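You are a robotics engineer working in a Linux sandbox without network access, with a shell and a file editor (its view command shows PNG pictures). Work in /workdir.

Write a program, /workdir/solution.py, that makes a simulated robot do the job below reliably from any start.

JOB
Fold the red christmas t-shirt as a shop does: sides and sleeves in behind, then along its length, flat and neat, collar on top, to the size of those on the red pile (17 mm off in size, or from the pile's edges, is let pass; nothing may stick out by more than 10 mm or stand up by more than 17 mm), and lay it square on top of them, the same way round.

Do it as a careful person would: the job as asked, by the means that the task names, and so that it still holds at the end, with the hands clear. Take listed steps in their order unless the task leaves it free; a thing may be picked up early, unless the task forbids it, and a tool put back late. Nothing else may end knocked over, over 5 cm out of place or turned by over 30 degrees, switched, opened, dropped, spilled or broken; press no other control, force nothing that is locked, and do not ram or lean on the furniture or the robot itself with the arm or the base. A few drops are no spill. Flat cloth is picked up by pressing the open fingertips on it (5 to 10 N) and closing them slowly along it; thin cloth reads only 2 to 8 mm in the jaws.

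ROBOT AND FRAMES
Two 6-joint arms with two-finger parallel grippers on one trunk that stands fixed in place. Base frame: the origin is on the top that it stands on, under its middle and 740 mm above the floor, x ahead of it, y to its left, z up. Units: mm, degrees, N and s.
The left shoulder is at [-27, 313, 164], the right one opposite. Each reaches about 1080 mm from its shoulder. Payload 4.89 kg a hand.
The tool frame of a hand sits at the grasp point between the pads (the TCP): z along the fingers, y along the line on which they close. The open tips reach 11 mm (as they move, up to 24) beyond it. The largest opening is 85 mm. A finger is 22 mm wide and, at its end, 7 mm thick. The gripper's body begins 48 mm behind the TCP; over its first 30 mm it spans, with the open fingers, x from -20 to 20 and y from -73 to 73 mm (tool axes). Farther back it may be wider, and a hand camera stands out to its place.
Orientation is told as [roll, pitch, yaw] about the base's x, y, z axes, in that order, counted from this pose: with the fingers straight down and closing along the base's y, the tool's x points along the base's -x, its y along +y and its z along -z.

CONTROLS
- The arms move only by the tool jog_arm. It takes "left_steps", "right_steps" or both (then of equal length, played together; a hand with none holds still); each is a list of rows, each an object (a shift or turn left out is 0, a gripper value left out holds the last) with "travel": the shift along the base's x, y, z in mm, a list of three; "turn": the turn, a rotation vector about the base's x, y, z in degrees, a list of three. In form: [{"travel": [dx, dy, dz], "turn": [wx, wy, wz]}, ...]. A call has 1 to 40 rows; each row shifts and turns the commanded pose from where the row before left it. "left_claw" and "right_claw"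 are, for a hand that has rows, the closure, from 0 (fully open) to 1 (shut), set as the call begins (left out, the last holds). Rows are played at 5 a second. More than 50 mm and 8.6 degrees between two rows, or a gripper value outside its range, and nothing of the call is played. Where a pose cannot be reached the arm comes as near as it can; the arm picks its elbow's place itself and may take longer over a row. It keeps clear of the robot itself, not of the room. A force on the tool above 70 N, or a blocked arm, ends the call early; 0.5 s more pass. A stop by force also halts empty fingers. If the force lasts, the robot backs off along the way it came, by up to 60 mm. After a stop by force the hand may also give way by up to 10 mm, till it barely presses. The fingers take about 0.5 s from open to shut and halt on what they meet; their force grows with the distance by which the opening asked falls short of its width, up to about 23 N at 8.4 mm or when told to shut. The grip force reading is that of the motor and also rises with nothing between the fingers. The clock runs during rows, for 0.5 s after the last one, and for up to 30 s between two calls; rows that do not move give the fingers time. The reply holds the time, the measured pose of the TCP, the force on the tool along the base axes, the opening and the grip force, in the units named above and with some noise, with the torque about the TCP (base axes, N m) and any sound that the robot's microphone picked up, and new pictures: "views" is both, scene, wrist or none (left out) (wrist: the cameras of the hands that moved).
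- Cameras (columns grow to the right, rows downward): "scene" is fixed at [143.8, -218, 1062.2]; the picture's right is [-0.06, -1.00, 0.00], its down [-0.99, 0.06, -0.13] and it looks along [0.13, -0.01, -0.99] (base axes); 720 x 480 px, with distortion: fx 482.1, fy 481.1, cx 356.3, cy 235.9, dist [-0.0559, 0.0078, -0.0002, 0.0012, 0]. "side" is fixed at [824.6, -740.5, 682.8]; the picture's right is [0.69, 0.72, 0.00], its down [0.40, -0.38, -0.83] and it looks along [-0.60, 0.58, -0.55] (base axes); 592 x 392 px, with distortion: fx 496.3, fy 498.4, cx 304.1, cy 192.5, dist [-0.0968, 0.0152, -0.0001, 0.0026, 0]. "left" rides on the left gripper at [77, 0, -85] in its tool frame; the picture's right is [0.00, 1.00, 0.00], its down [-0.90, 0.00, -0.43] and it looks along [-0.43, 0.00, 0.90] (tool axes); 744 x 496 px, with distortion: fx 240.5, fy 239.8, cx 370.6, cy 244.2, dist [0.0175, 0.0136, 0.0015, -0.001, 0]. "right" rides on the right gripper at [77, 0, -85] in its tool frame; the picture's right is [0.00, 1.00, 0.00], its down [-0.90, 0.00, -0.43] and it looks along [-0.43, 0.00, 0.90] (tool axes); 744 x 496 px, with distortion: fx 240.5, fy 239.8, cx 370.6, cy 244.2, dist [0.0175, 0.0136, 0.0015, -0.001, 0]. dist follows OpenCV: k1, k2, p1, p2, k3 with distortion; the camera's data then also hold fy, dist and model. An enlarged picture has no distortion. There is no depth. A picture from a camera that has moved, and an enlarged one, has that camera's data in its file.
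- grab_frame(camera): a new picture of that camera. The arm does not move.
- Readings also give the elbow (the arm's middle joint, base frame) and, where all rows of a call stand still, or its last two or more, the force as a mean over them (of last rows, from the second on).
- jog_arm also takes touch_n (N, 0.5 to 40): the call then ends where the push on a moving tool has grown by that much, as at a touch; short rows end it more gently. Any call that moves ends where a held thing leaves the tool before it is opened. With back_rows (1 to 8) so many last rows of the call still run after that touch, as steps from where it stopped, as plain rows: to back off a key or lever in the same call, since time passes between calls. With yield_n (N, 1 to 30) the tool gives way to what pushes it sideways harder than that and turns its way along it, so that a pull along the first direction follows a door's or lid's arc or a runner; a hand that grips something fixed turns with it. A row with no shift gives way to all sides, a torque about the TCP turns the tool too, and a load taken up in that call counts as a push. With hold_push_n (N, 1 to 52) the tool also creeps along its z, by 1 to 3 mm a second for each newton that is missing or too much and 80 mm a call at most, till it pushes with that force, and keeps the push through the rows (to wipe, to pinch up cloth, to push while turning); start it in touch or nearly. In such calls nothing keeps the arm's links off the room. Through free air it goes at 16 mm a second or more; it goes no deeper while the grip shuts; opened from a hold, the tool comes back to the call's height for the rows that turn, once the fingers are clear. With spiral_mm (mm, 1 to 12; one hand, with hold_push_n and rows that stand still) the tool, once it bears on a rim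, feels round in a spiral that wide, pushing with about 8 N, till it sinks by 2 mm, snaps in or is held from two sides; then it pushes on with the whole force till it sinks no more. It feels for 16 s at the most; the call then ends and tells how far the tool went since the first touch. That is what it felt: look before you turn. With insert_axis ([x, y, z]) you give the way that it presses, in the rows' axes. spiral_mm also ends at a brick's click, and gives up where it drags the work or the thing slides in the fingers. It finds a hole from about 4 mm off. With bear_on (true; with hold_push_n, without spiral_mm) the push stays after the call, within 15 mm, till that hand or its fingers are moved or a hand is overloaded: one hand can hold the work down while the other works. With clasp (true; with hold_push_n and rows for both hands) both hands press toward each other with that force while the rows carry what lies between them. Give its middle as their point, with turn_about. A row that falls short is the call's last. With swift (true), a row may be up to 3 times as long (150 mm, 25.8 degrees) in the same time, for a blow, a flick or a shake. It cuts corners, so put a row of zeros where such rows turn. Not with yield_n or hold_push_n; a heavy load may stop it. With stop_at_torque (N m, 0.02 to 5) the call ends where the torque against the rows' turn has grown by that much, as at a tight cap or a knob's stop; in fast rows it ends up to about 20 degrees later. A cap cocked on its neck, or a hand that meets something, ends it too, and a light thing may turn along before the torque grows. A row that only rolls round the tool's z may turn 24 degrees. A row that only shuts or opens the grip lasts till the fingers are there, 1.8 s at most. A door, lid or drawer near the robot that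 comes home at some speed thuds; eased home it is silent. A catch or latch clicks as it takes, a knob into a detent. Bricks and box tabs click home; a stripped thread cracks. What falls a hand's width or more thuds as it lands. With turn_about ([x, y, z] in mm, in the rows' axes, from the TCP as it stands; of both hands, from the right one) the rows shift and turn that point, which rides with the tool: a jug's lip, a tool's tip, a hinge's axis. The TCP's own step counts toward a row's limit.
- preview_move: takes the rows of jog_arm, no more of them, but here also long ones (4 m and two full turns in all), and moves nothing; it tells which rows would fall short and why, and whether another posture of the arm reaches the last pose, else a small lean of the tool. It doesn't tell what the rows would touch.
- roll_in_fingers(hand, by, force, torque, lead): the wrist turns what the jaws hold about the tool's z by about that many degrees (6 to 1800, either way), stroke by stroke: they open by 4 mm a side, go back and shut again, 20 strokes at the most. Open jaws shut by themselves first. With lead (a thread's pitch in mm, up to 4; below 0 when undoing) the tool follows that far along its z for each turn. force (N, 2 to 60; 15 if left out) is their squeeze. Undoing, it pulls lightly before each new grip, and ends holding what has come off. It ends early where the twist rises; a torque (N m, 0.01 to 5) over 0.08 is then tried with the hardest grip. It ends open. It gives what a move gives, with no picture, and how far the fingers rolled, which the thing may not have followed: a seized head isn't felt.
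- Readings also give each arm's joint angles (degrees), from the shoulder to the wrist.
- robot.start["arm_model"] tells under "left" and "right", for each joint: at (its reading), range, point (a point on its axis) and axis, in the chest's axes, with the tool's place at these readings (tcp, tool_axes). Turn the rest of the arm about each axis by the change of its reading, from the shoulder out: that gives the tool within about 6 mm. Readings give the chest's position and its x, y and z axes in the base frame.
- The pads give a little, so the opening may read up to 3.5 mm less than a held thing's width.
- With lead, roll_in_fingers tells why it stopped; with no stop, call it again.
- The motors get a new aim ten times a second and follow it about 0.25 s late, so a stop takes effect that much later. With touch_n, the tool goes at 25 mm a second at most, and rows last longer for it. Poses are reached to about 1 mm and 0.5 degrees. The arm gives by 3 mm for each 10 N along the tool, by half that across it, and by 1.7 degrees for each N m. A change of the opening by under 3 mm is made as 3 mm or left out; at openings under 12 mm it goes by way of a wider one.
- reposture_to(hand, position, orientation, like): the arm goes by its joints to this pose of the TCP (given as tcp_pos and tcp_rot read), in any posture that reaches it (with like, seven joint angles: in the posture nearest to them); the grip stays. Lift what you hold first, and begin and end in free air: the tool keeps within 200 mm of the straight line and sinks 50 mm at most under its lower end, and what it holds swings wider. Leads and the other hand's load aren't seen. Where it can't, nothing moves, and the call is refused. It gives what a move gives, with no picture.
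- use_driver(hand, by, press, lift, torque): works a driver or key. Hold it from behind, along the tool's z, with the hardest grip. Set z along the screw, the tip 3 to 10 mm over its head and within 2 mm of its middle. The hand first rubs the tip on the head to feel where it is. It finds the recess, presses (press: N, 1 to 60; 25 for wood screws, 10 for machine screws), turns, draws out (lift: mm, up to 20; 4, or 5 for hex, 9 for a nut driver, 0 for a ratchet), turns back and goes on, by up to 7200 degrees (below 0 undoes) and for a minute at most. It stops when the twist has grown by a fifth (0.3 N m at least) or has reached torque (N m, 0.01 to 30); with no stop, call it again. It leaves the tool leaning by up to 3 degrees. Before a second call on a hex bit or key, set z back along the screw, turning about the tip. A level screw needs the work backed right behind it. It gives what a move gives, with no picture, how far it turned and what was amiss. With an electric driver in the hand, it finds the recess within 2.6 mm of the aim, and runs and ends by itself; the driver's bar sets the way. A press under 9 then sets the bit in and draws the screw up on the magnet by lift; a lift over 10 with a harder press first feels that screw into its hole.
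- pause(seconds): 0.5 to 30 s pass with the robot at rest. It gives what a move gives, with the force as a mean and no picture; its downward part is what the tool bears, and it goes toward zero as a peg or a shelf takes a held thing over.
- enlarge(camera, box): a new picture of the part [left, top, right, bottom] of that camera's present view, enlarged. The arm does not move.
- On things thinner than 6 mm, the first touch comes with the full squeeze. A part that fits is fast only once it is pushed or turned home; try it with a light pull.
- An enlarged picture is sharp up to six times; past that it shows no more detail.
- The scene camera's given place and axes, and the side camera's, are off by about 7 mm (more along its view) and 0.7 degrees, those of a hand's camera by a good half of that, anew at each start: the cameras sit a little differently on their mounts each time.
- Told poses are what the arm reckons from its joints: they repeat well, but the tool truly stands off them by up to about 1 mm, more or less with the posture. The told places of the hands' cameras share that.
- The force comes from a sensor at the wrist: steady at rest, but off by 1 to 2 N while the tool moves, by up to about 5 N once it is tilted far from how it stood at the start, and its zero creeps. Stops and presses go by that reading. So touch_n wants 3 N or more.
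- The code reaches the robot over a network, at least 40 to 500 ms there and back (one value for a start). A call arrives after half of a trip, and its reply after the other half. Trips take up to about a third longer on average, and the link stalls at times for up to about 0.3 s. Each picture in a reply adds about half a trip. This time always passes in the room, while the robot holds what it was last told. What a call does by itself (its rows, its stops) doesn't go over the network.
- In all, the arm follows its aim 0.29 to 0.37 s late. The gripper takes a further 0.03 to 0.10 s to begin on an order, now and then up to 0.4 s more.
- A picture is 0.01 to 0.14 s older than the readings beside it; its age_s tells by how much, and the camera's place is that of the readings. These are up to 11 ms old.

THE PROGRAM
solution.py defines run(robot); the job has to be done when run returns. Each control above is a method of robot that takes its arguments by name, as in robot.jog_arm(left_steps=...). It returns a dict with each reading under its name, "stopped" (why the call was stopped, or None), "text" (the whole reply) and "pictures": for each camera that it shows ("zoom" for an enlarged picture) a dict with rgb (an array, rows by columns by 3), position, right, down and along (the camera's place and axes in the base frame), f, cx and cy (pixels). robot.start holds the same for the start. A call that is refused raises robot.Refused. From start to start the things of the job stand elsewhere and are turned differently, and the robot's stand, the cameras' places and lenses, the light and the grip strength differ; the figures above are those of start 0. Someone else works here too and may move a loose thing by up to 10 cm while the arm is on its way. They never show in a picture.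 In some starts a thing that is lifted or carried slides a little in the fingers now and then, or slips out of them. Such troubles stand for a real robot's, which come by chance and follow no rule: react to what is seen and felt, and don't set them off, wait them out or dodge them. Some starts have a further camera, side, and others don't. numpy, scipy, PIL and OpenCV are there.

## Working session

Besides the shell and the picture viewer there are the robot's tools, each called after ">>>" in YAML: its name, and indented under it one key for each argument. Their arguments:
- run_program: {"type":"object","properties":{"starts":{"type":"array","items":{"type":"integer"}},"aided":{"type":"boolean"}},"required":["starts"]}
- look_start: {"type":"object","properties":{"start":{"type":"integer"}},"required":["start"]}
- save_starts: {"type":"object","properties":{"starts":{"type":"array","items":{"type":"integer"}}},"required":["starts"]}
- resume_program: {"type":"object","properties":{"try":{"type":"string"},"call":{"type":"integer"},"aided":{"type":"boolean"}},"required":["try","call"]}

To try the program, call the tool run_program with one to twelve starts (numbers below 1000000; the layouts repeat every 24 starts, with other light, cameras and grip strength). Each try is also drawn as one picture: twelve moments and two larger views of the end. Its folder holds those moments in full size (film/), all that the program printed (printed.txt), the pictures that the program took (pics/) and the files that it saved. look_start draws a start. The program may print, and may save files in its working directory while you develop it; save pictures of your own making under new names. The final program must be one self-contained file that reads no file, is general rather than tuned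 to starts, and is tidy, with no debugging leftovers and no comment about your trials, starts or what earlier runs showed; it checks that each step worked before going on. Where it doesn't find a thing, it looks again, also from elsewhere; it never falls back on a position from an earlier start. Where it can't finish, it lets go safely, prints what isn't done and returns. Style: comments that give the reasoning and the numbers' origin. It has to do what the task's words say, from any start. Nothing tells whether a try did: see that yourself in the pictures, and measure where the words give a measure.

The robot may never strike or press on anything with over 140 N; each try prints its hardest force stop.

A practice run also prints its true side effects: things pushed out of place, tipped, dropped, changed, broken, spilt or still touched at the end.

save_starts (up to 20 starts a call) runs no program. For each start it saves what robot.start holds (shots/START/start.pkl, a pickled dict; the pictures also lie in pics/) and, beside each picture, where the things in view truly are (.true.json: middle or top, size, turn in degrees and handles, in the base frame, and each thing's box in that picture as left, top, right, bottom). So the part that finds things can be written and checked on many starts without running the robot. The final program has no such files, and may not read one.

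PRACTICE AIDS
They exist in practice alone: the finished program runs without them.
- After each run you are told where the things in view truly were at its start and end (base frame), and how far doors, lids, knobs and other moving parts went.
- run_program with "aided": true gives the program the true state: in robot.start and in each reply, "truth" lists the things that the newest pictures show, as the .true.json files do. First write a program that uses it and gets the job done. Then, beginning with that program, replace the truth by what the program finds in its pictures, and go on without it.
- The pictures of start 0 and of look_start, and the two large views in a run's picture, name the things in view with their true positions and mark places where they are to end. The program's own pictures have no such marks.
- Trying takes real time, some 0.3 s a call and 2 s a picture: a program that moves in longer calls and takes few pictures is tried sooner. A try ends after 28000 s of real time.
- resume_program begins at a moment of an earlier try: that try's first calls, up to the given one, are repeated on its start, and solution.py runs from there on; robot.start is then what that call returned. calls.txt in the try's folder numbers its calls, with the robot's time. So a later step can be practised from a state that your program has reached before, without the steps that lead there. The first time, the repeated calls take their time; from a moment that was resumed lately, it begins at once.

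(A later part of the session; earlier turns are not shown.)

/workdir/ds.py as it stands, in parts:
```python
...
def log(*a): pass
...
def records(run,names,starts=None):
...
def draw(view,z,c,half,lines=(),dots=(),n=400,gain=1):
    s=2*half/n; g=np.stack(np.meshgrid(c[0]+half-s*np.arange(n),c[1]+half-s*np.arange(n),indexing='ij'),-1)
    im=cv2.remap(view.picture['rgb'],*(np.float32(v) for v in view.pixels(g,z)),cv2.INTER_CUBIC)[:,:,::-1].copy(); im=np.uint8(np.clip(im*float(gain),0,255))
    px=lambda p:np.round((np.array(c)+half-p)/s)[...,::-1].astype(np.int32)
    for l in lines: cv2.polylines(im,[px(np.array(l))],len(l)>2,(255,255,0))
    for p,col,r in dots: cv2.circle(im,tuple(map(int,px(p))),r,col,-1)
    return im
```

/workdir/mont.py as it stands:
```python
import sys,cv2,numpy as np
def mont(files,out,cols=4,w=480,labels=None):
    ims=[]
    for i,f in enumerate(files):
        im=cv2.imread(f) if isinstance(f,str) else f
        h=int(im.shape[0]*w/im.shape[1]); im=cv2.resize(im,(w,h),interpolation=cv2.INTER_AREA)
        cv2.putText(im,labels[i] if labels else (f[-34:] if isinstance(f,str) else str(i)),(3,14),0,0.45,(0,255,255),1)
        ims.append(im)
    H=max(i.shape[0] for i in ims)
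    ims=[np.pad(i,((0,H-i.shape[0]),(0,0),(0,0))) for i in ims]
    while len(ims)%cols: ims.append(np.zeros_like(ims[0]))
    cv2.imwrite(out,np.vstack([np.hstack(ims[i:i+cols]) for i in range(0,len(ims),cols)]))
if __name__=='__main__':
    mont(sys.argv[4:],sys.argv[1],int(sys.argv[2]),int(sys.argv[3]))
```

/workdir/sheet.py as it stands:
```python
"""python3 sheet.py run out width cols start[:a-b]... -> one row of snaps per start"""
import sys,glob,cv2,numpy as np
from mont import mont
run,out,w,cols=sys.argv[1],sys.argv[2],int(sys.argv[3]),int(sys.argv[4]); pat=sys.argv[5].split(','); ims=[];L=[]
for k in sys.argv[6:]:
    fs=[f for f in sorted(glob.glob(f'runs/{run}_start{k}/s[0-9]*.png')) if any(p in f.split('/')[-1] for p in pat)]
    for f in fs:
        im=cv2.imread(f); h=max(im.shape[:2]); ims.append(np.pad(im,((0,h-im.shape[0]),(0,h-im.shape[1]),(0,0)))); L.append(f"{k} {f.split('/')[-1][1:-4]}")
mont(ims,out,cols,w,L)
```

View /workdir/v/m.png

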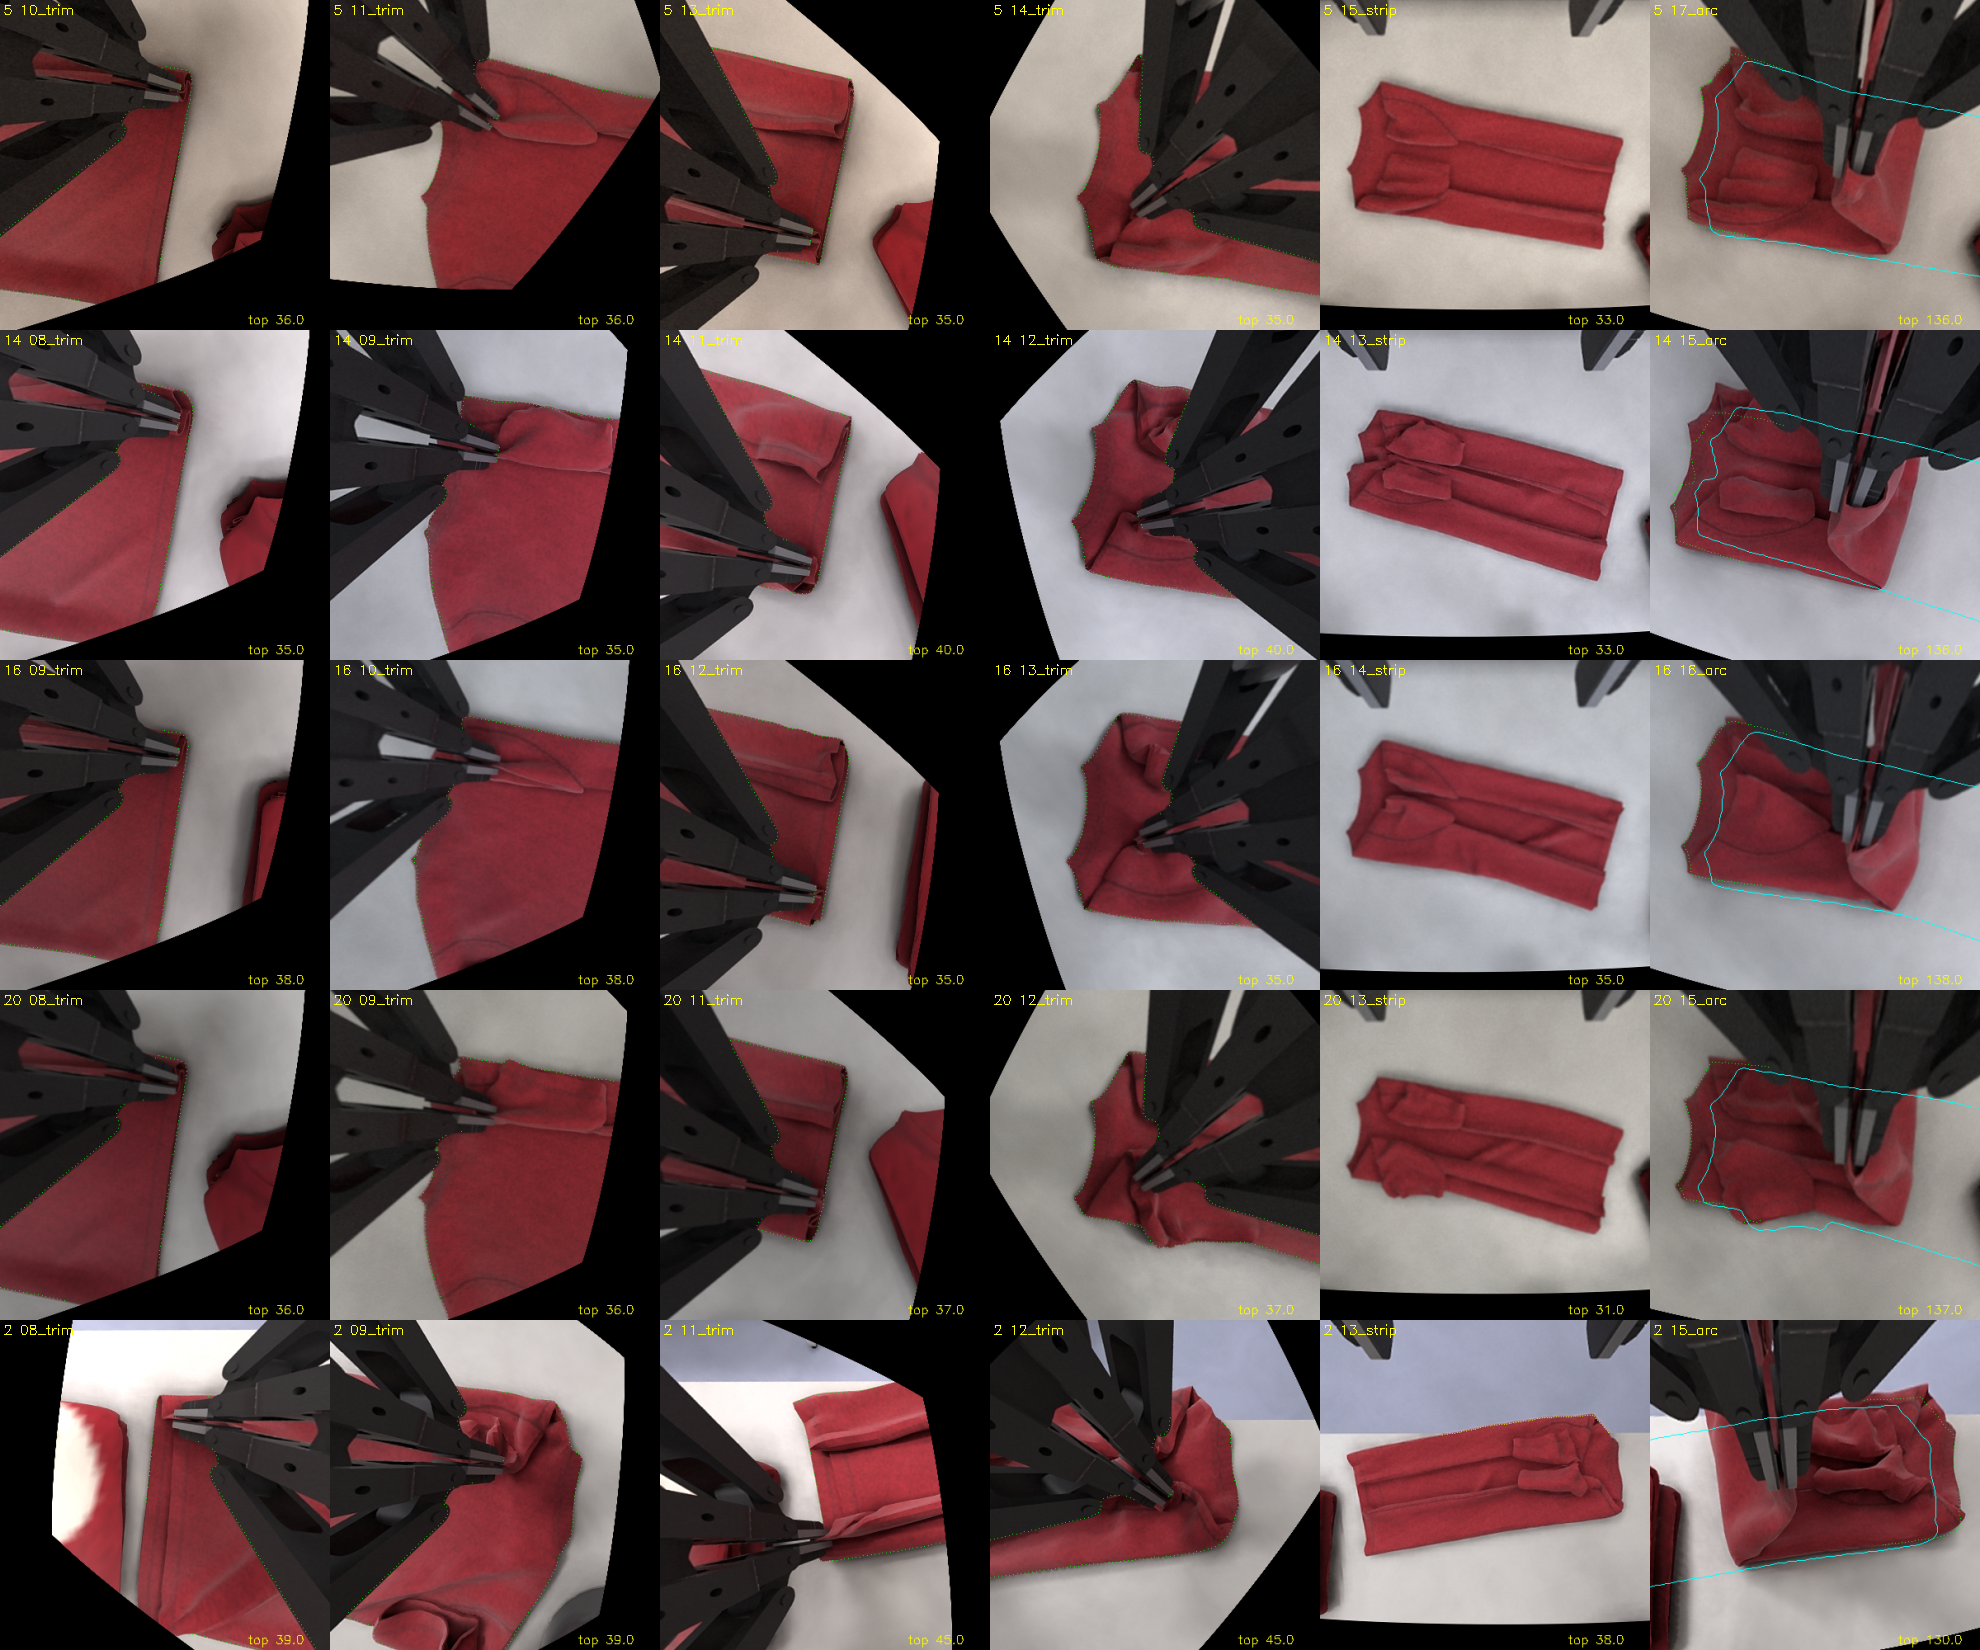

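```bash
cd /workdir && python3 sheet.py 024 v/m.png 200 10 shirt,tail,half 0 6 18 4 1; for k in 0 6 18 4 1; do echo "== $k"; grep -E "^(ready|spread|span|hem|TROUBLE|slide|half|first|side|layouts)" runs/024_start$k/log.txt | cut -c1-125; done
```

```text
== 0
layouts [275, 56.6] [0.1, -1]
ready? 0.14 0.35 [542.2, -23.3] -141.8 False
spread 0.2 False False [False, False]
span 478.3
ready? 0.27 0.38 [6.7, -4.1] -37.6 False
spread 0.38 False False [True, False]
span 538.2
ready? 0.16 0.26 [-49.1, 22.1] -42.0 False
spread 0.26 False False [True, True]
TROUBLE the fingers did not catch the cloth ['lay_by_sleeves:1251', 'pinch:473']
ready? 0.57 0.45 [162.2, -162.6] -3.3 False
spread 0.27 False False [False, False]
span 480.7
ready? 0.12 0.12 [-147.1, -183.1] 11.3 False
spread 0.12 False False [False, False]
TROUBLE the shirt's tail is not to be seen ['lay_by_tail:1222']
ready? 0.05 0.24 [581.8, -366.6] 117.8 False
spread 0.11 False False [False, False]
span 441.9
ready? 0.26 0.35 [19.9, -19.6] -38.8 True
spread 0.35 False False [True, True]
span 505.8
ready? 0.49 0.3 [362.9, -126.3] 172.6 False
spread 0.3 False True [True, True]
hem 101.9 -78.1 -10 [1, 0] [275, 56.6] [0.1, -1]
span 318.1
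== 6
layouts [278, 110] [0.1, -1]
ready? 0.1 0.35 [520.9, 169.6] -135.9 False
spread 0.21 False False [False, False]
span 484.3
ready? 0.26 0.37 [-37.9, 182.5] -35.7 False
spread 0.37 False False [True, True]
span 414.5
ready? 0.13 0.23 [-15.8, 130.9] -29.2 False
spread 0.23 False False [True, True]
span 461.4
ready? 0.3 0.27 [185.8, -130] 106.0 False
spread 0.27 False False [False, False]
span 477.3
ready? 0.14 0.15 [-42.8, -64] 36.1 False
spread 0.15 False False [False, False]
span 482.1
ready? 0.39 0.24 [227.5, -115.5] 121.0 False
spread 0.24 False False [False, False]
span 475.0
ready? 0.2 0.19 [-53.8, 161.2] -34.5 False
spread 0.19 False False [False, False]
span 463.1
ready? 0.56 0.34 [461.5, 3.4] 175.4 False
spread 0.27 False True [True, False]
hem -175.9 4.1 -10 [1, 0] [278, 110] [0.1, -1]
span 318.3
== 18
layouts [310.5, -58.2] [0.1, 1]
ready? 0.09 0.18 [-145.5, -32.5] -10.4 False
spread 0.18 False False [False, False]
span 452.2
ready? 0.26 0.21 [198.5, -83.9] 112.0 False
spread 0.21 False False [False, False]
TROUBLE the shirt's tail is not to be seen ['lay_by_tail:1222']
ready? 0.02 0.24 [509.8, 429.6] -103.2 True
spread 0.16 False False [False, False]
span 449.3
ready? 0.29 0.3 [285.4, -46.9] 112.0 False
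spread 0.3 False False [True, True]
span 357.6
ready? 0.21 0.23 [42.7, 60.7] 10.0 False
spread 0.23 False False [False, False]
span 360.6
ready? 0.31 0.32 [67.7, 70.7] 35.2 True
spread 0.32 False False [False, False]
span 503.2
ready? 0.2 0.26 [9.1, -3.8] 48.3 False
spread 0.26 False False [True, True]
span 385.4
== 4
layouts [225.5, 30.1] [0.2, -0.98]
ready? 0.12 0.3 [469.5, -134.5] -153.6 False
spread 0.21 False False [False, False]
span 484.5
ready? 0.38 0.23 [297.2, -208.3] 162.3 False
spread 0.23 False False [True, True]
span 429.0
ready? 0.45 0.27 [358.9, -173.8] 179.5 False
spread 0.27 False True [False, False]
hem 102.1 -77.9 -10 [1, 0] [225.5, 30.1] [0.2, -0.98]
span 303.6
ready? 0.88 0.85 [226.3, 36.1] -76.2 False
slide [15.7, 106.4] 60.0
half [-13.9, 14.3] 16.0 [167, 159, 157, 155, 153, 151, 149, 145, 191, 208, 204, 184, 134]
side -1 0 [92, 92] [135.8, 95.6] [223.3, 47.2] -78.0 [[347, 64, 0, -78, 0, 0], [384, -287, 0, -78, 0, 0]]
slide [-67.7, -45.5] [-60, -42]
half [-12.4, -7.9] 9.3 [127, 125, 116, 103, 90, 80, 70, 59, 50, 40, 30, 24, 15]
first [131.9, 19.9]
TROUBLE the first fold lies too far from its line ['job:1712', 'fold_sides:1460']
ready? 0.94 0.89 [284.7, 50.7] -73.1 False
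slide [73.2, 180.3] 60.0
half [-3, 3.2] 3.1 [164, 157, 157, 156, 155, 151, 151, 152, 204, 224, 209, 179, 137]
side -1 0 [92, 92] [138.2, 152.9] [243.8, 35.1] -90.8 [[371, 24, 0, -90, 0, 0], [384, -327, 0, 90, 0, 0]]
slide [-60.6, -102.7] [-60, -42]
half [0.97, 0.91] -1.33 [84, 97, 105, 109, 107, 111, 108, 98, 87, 81, 78, 79, 74]
first [114.8, 78.6]
side 1 60 [69.2, 105.3] [153.9, 178] [285.6, 33.6] -83.4 [[145, 8, 0, 96, 0, 0], [157, -337, 0, -144, 23, 16]]
TROUBLE the shirt is not to be seen ['persist:1434', 'lay:1632', 'measure:1619', 'shirt:1072']
== 1
layouts [273.5, 27.1] [0.1, -0.99]
ready? 0.06 0.23 [376.9, 83.4] -119.3 False
spread 0.2 False False [False, False]
span 471.8
ready? 0.23 0.33 [-10.5, -36] -38.0 False
spread 0.33 False False [True, False]
span 539.1
ready? 0.14 0.23 [-55.4, -34] -39.3 False
spread 0.23 False False [True, True]
TROUBLE a place is out of reach ['lay_by_sleeves:1251', 'pinch:466', 'press:452', 'play:369']
ready? 0.58 0.52 [187.5, -212.4] 0.37 False
spread 0.27 False False [False, False]
span 524.9
ready? 0.17 0.17 [-124.7, -195.4] 16.5 False
spread 0.17 False False [False, False]
span 504.7
ready? 0.15 0.24 [-55.1, -16.5] -40.6 False
spread 0.24 False False [True, True]
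span 369.1
ready? 0.53 0.32 [375.4, -168.2] 177.0 False
spread 0.32 False True [True, True]
hem 98.2 -81.8 -10 [1, 0] [273.5, 27.1] [0.1, -0.99]
span 307.1
ready? 0.93 0.75 [273, 32.2] -84.1 False
slide [9.1, 61.8] 60.0
half [0.35, 1.62] 0.88 [160, 158, 158, 158, 158, 158, 159, 159, 160, 169, 175, 180, 150]
side -1 0 [91, 91] [150.7, 178] [286.3, 32.3] -94.0 [[425, 14, 0, -94, 0, 0], [431, -338, 0, 86, 0, 0]]
slide [-69.4, -127.6] [-60, -42]
half [-3.6, 1.2] 0.67 [96, 97, 98, 101, 101, 99, 97, 96, 94, 92, 94, 92, 85]
first [102.1, 92]
side 1 45 [79.9, 90] [148.5, 177.2] [329, 26.3] -81.5 [[194, -3, 0, -82, 0, 0], [214, -349, 0, 53, 14, 16]]
TROUBLE the packet is not of the pile's size ['job:1714', 'persist:1434', 'lay:1632', 'measure:1625']
```

View /workdir/v/m.png

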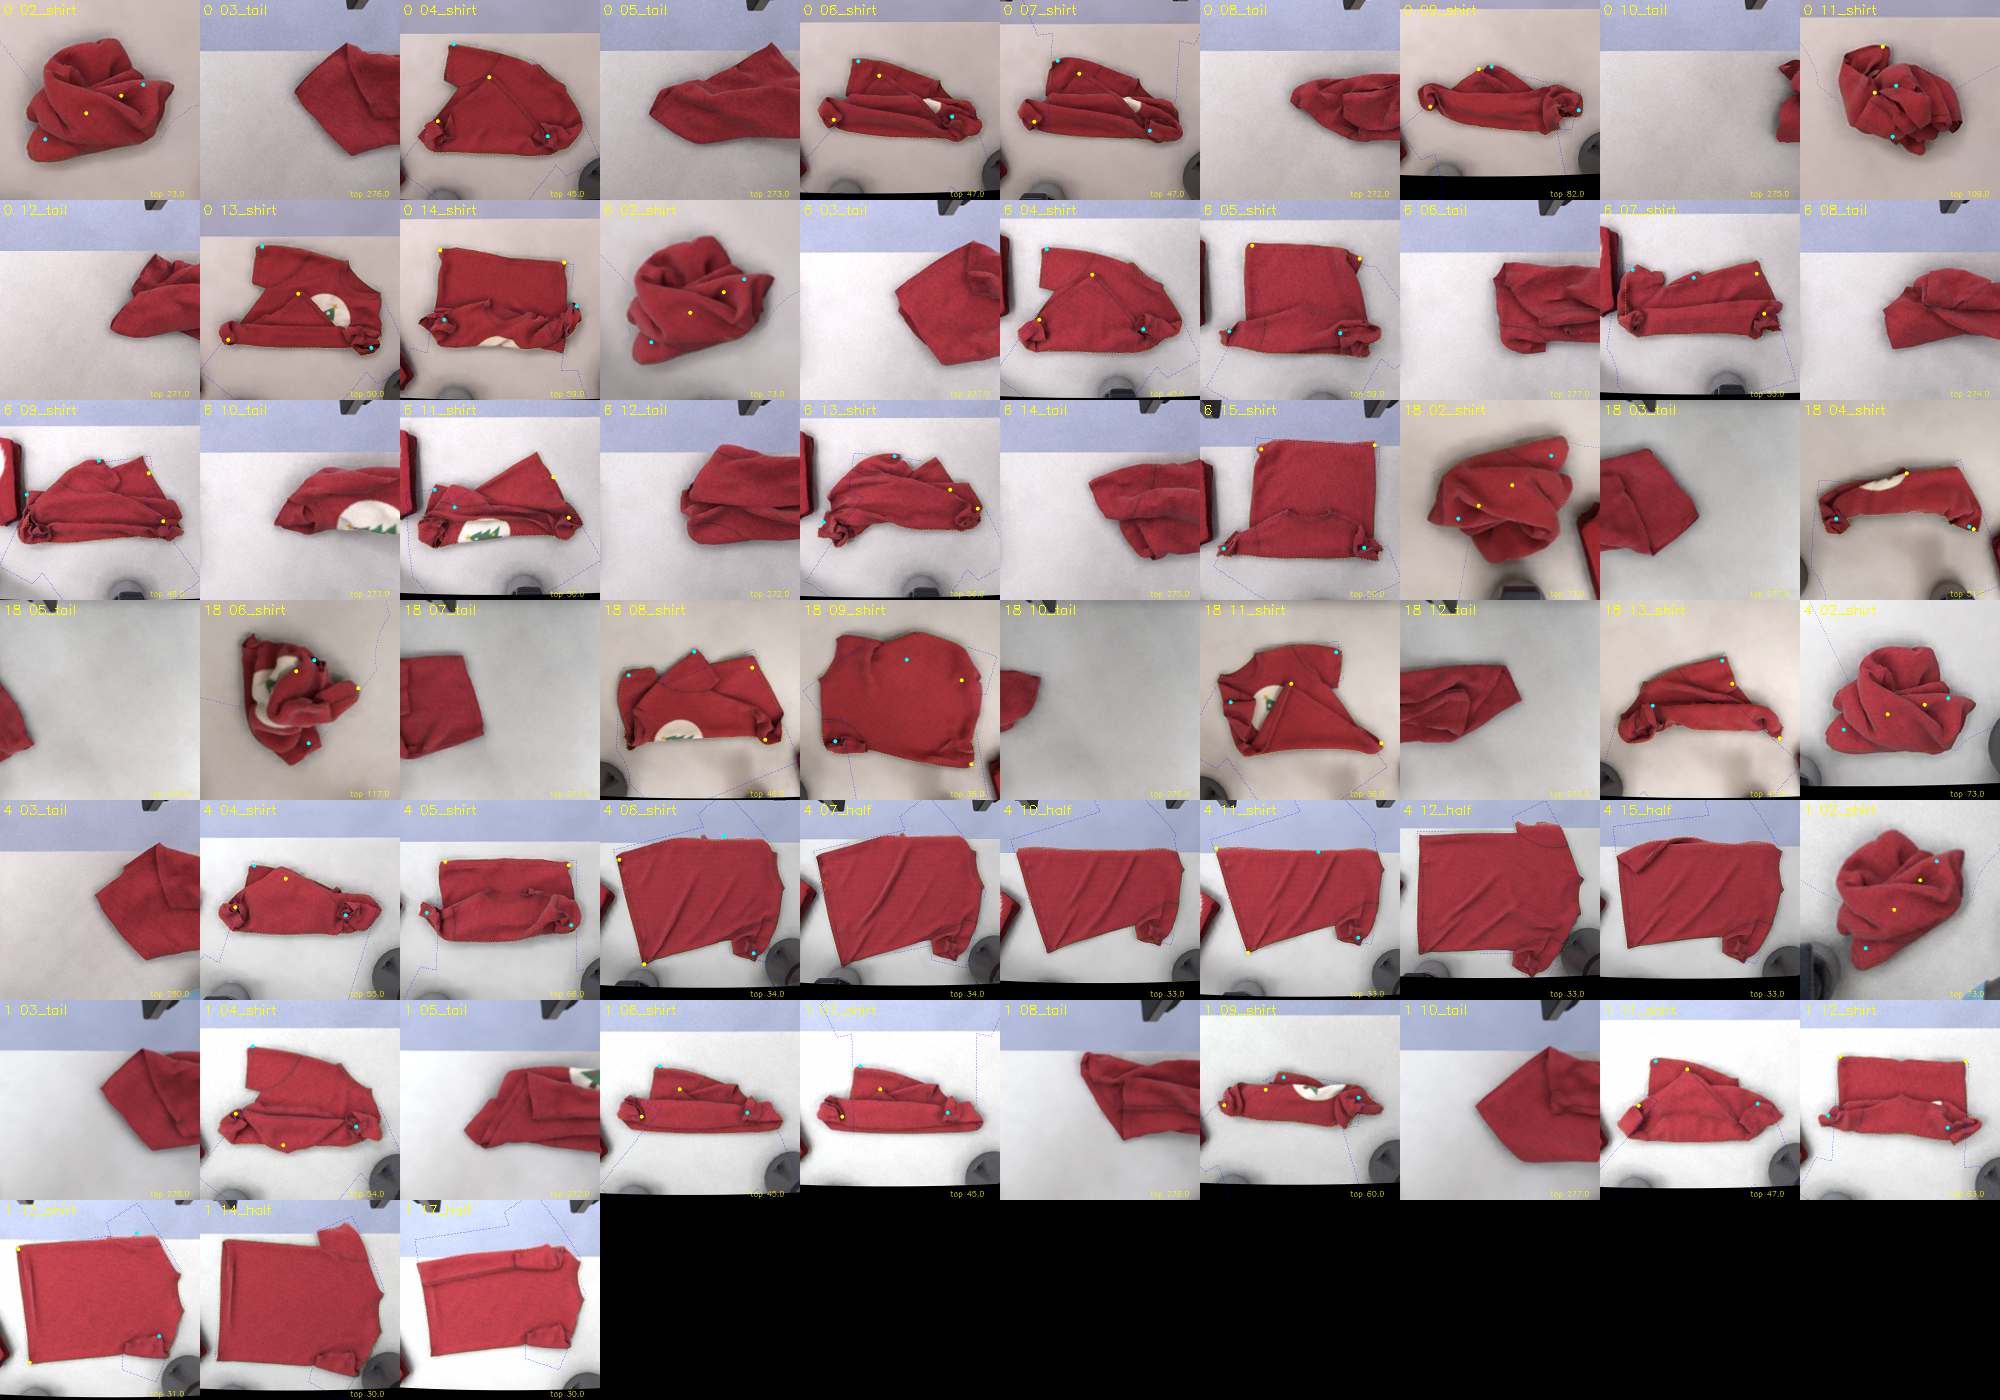

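```bash
cd /workdir && grep -m1 -A16 "^slide" runs/024_start4/log.txt | cut -c1-170; echo; grep -B12 -m1 "^TROUBLE" runs/024_start1/log.txt | cut -c1-200; echo; grep -B10 -m1 "^TROUBLE" runs/024_start0/log.txt | cut -c1-200; cat ds.py; python3 mont.py v/m.png 3 660 shots/4/pics/000_scene.png shots/1/pics/000_scene.png shots/7/pics/000_scene.png runs/024_start1/film/09*.png runs/024_start1/film/10*.png runs/024_start4/film/10*.png
```

```text
slide [15.7, 106.4] 60.0
choice 15.8 [0, 1]
   slide/press 169.5 | [182,-37,1,-166,2,0] F[-1,0,3] 0.0/35 | [252,-318,4,-166,16,3] F[0,0,2] 0.0/34
    T [[66, -10, 13], [354, 58, 14], [419, -230, -118], [96, -313, 14]] [324, -379, 8] 0.87 34.0
   slide/press 170.5 | [182,-37,0,-166,2,0] F[-1,0,6] 0.0/35 | [252,-318,3,-166,16,3] F[-1,-1,5] 0.0/34
    T [[66, -10, 13], [354, 58, 14], [419, -230, -118], [96, -313, 14]] [324, -379, 8] 0.87 34.0
   slide/press 171.5 | [182,-37,-1,-166,2,0] F[-1,0,7] 0.0/34 | [252,-318,2,-166,16,3] F[0,-1,2] 0.0/34
    T [[66, -10, 13], [354, 58, 14], [419, -230, -118], [96, -313, 14]] [324, -379, 8] 0.87 34.0
   slide/press 172.5 | [182,-37,-1,-166,2,0] F[-1,1,7] 0.0/35 | [252,-318,0,-166,16,3] F[-5,4,38] 0.0/34
    T [[66, -10, 13], [354, 58, 14], [419, -229, -118], [96, -313, 14]] [324, -379, 8] 0.87 34.0
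   slide/press 173.5 | [182,-37,-1,-166,2,0] F[-1,1,9] 0.0/35 | [252,-318,9,-166,16,3] F[0,0,-1] 0.0/34
    T [[66, -10, 13], [354, 58, 14], [419, -230, -118], [96, -313, 14]] [324, -379, 8] 0.87 34.0
    preview 3 right hand would fall short: row 3 (row 3: the arm would meet the robot's body; short by 7.0 mm and 1.0 degrees; no clear posture reaches the last pose from
   slide_in/slide 176.2 | [166,-22,-1,-184,0,0] F[2,-2,8] 0.0/35 | [148,-312,13,-166,40,-6] F[0,0,-1] 0.0/34
    T [[52, 1, 11], [343, 62, 14], [419, -216, -111], [90, -306, 15]] [318, -367, 8] 0.87 33.0
   slide_in/slide 177.7 | [166,-22,49,-184,0,0] F[0,0,0] 0.0/35 | [148,-312,63,-166,41,-4] F[0,-1,-1] 0.0/35
    T [[53, 0, 11], [343, 63, 14], [420, -216, -111], [90, -306, 15]] [318, -367, 8] 0.88 34.0

   lay_towards_robot/release 137.1 | [230,-6,72,90,0,0] F[0,0,-1] 24.8/0 | [230,-306,72,-90,21,4] F[-1,0,0] 25.1/0
    T [[229, -23, 31], [301, -122, 20], [239, -298, 34], [361, -70, 10]] [270, -308, 2] 0.35 45.0
   shirt/look 141.7 | [340,567,260,90,5,0] F[0,0,-1] 24.8/0 | [411,-156,380,0,15,0] F[-1,-1,0] 85.1/0
    T [[229, -23, 31], [301, -122, 20], [239, -298, 34], [361, -70, 10]] [270, -308, 2] 0.35 45.0
snap 6 shirt top 45.0
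ready? 0.14 0.23 [-55.4, -34] -39.3 False
spread 0.23 False False [True, True]
choice 42.5 [0, 1]
   pinch/press 148.8 | [348,-69,-1,-57,0,0] F[0,0,0] 37.0/0 | [203,-347,10,110,24,-22] F[-1,0,0] 35.6/0
    ! ["right hand out of reach, approached as far as the arm can: row 25 (row 25: the arm would meet the robot's body; short by 11.0 mm and 3.0 degrees)"]
    T [[229, -23, 31], [301, -122, 20], [239, -298, 34], [361, -70, 10]] [270, -308, 2] 0.35 44.0
short [[-0.2, 0.7, 29.1, 0.1, -0.1, -0.2], [-0, 0.3, 42.1, 0.8, 2.7, 1.5]]
TROUBLE a place is out of reach ['lay_by_sleeves:1251', 'pinch:466', 'press:452', 'play:369']

spread 0.26 False False [True, True]
choice 10.9 [0, 1]
   pinch/press 153.8 | [350,-29,-1,-52,0,0] F[-1,1,7] 36.4/1 | [221,-337,6,84,7,29] F[0,0,8] 36.4/1
    T [[203, 30, 35], [315, -86, 11], [212, -277, 32], [352, -31, 1]] [260, -268, 2] 0.38 47.0
   lay_by_sleeves/pinch 155.3 | [350,-29,0,-52,0,0] F[-1,-1,6] 2.5/23 | [221,-337,6,84,7,29] F[-2,0,16] 0.0/17
    T [[203, 30, 35], [325, -81, 11], [223, -279, 34], [352, -32, 1]] [269, -265, 2] 0.38 47.0
   pinch/release 157.7 | [350,-29,0,-52,0,0] F[0,0,-1] 36.4/0 | [221,-337,6,84,7,29] F[0,0,1] 36.0/0
    T [[203, 31, 35], [324, -83, 12], [214, -274, 34], [352, -32, 1]] [269, -265, 2] 0.38 47.0
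   pinch/release 159.8 | [373,-10,50,-52,0,0] F[0,0,0] 36.4/0 | [191,-334,56,84,10,33] F[0,0,0] 36.0/0
    T [[203, 31, 35], [325, -83, 11], [182, -263, 36], [358, -29, 1]] [269, -266, 2] 0.39 47.0
TROUBLE the fingers did not catch the cloth ['lay_by_sleeves:1251', 'pinch:473']
"""replay the pictures of earlier runs: records(run, names) yields dicts with .sight"""
import sys,os,re,glob,json,pickle,numpy as np
os.makedirs('/tmp/f_start0',exist_ok=True); _src=open('/workdir/solution.py').read(); os.chdir('/tmp/f_start0'); exec(_src); os.chdir('/workdir')
from util import loadpic
from mont import mont
def log(*a): pass
def snap_sight(s): pass
class _A: walls=[]
def table_of(d):
    t=Table.__new__(Table); t.arms=_A(); q=pickle.load(open(d+'/table.pkl','rb')); t.__dict__.update(q); t.pile=Box(*q['pile']); return t
ZS=dict(shirt=3.,half=3.,strip=6.,packet=14.,tail=3.)
def records(run,names,starts=None):
    for d in sorted(glob.glob(f'/workdir/runs/{run}_start*'),key=lambda s:int(s.split('start')[-1])):
        k=int(d.split('start')[-1])
        if starts and k not in starts or not os.path.exists(d+'/table.pkl'): continue
        t=table_of(d); calls=[l.split() for l in open(d+'/calls.txt')]; calls=[(int(c[0]),float(c[1]),c[3]) for c in calls if c and c[0].isdigit()]
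        last=None; truth=None; flat=-np.inf; hist=[]; L=open(d+'/log.txt').read().split('\n')
        for n,l in enumerate(L):
            m=re.match(r'   (\S+) ([\d.]+) \| (\[.*?\]) F.*?\] ([\d.]+)/\S+ \| (\[.*?\]) F.*?\] ([\d.]+)/',l)
            if m: last=dict(what=m[1],t=float(m[2]),poses=np.array([eval(m[3]),eval(m[5])],float),gaps=(float(m[4]),float(m[6]))); hist.append(last)
            if l.startswith('    T '): truth=np.array(eval(l[6:l.index(']]')+2]),float)
            if l.startswith('laid'): flat=float(l.split()[1])+10
            if l.startswith('spread'): flat=-np.inf
            m=re.match(r'snap (\d+) (\w+)',l)
            if m and m[2] in names:
                c=[c for c in calls if c[1]>last['t']-.01 and c[2]=='grab_frame'][0][0]
                f=sorted(q for q in glob.glob(f'{d}/pics/*.png') if '/000_' not in q and 'zoom' not in q)[[q[0] for q in calls if q[2]=='grab_frame'].index(c):][:1]
                if not f: continue
                h=int('right' in f[0]); balls=np.concatenate([arm_shape(a,last['poses'][a],last['gaps'][a])[0] for a in (0,1)]+[STAND_BALLS])
                v=View(loadpic(f[0][:-4]),t.mounts[h],balls,.8*np.r_[BALL_RADIUS,BALL_RADIUS,STAND_RADIUS])
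                yield dict(k=k,n=int(m[1]),name=m[2],table=t,view=v,sight=t.sight(v,ZS[m[2]]) if m[2] in ZS else None,truth=truth,flat=flat,hist=list(hist),after=L[n+1:n+60],dir=d)
def draw(view,z,c,half,lines=(),dots=(),n=400,gain=1):
    s=2*half/n; g=np.stack(np.meshgrid(c[0]+half-s*np.arange(n),c[1]+half-s*np.arange(n),indexing='ij'),-1)
    im=cv2.remap(view.picture['rgb'],*(np.float32(v) for v in view.pixels(g,z)),cv2.INTER_CUBIC)[:,:,::-1].copy(); im=np.uint8(np.clip(im*float(gain),0,255))
    px=lambda p:np.round((np.array(c)+half-p)/s)[...,::-1].astype(np.int32)
    for l in lines: cv2.polylines(im,[px(np.array(l))],len(l)>2,(255,255,0))
    for p,col,r in dots: cv2.circle(im,tuple(map(int,px(p))),r,col,-1)
    return im
```

View /workdir/v/m.png

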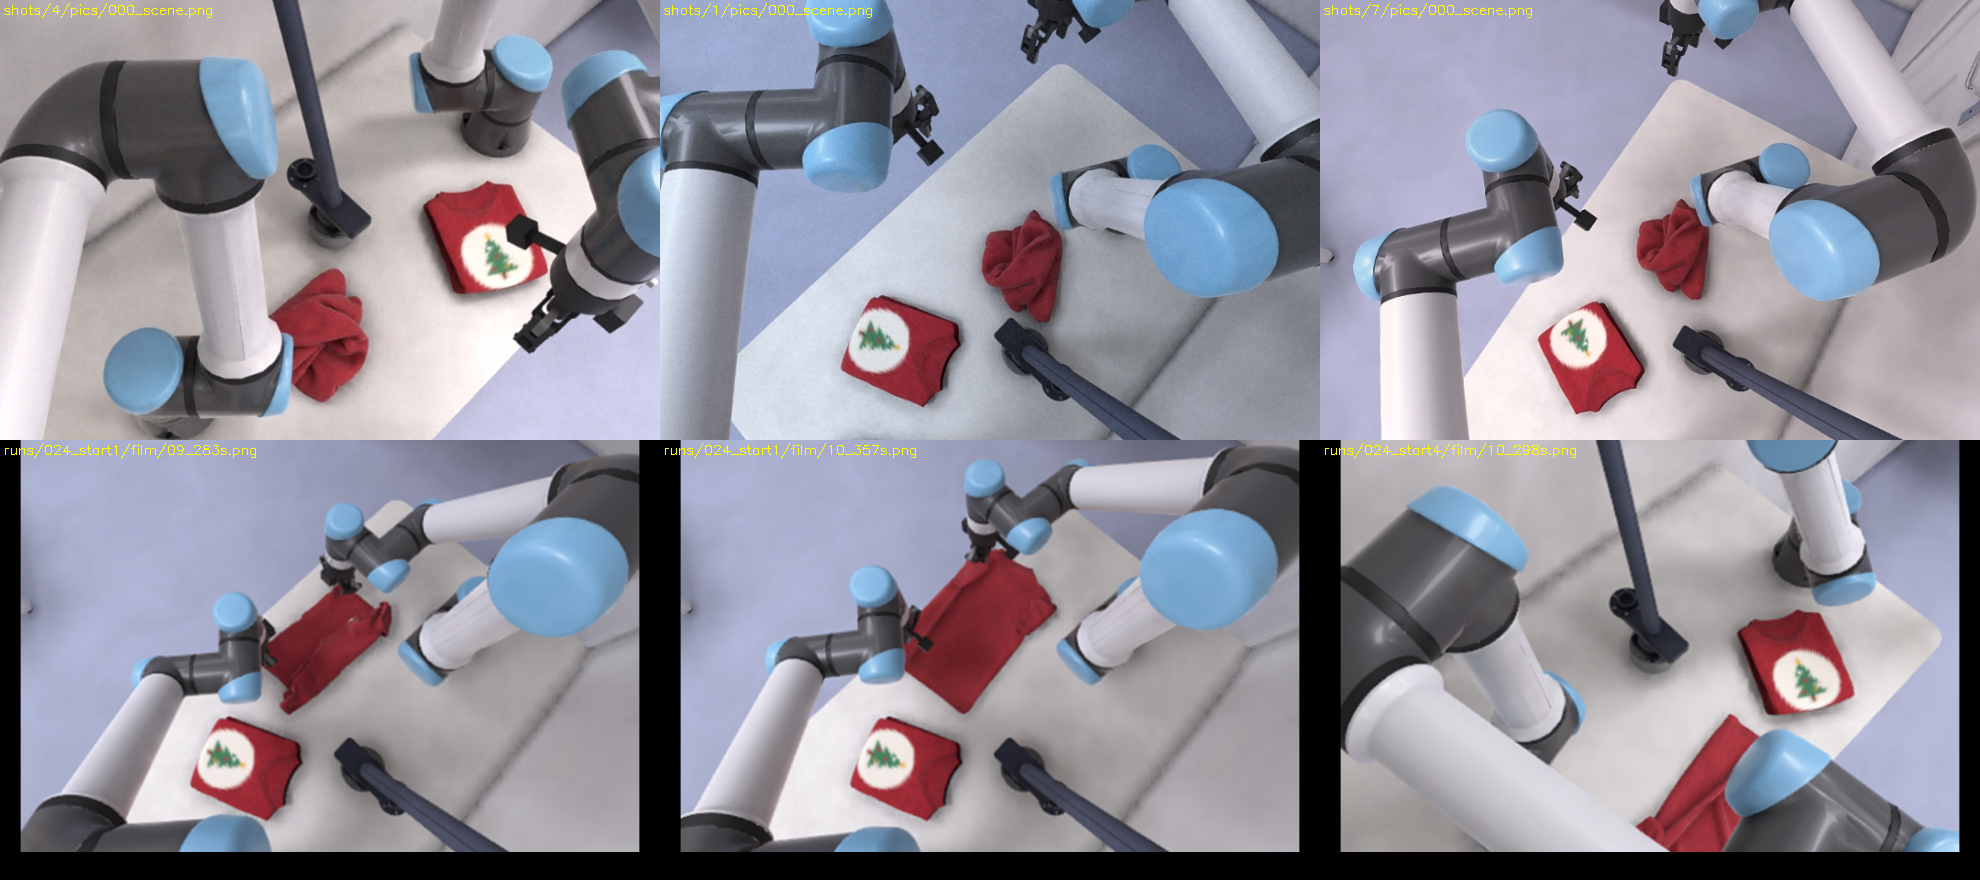

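```bash
cd /workdir && cat > t19.py <<'E'
from ds import *
ims=[];L=[]
for run in sys.argv[1:]:
  for r in records(run,['shirt']):
    if r['flat']<0 or r['sight'] is None: continue
    s=r['sight']; t=r['table']; h=r['hist']
    what=[x['what'] for x in h[-12:]]
    kind='sleeves' if any('lay_by_sleeves' in x['what'] for x in h[-9:]) else 'tail'
    ends=[x for x in h if x['what'].endswith('lay_towards_robot/follow')][-1]['poses'][:,:2]
    sp=[l for l in open(r['dir']+'/log.txt').read().split('snap %d '%r['n'])[0].split('\n') if l.startswith('span')][-1].split()[1]
    res=[l for l in r['after'] if l.startswith('spread')][:1]
    o=s.outline; c=(o.min(0)+o.max(0))/2
    dots=[(e,(255,0,0),5) for e in ends]+[(p[:2],(0,255,255) if k<2 else (255,255,0),5) for k,p in enumerate(r['truth'])]
    ims.append(draw(r['view'],3,c,290,dots=dots)); L.append(f"{run[1:]}-{r['k']}.{r['n']} {kind[0]} {sp[:3]} "+''.join(w[0] for w in re.findall('True|False',res[0]))[1:] if res else '')
print(len(ims)); mont(ims[:70],'v/m.png',10,200,L[:70])
E
python3 t19.py 024 023
```

```text
87
```

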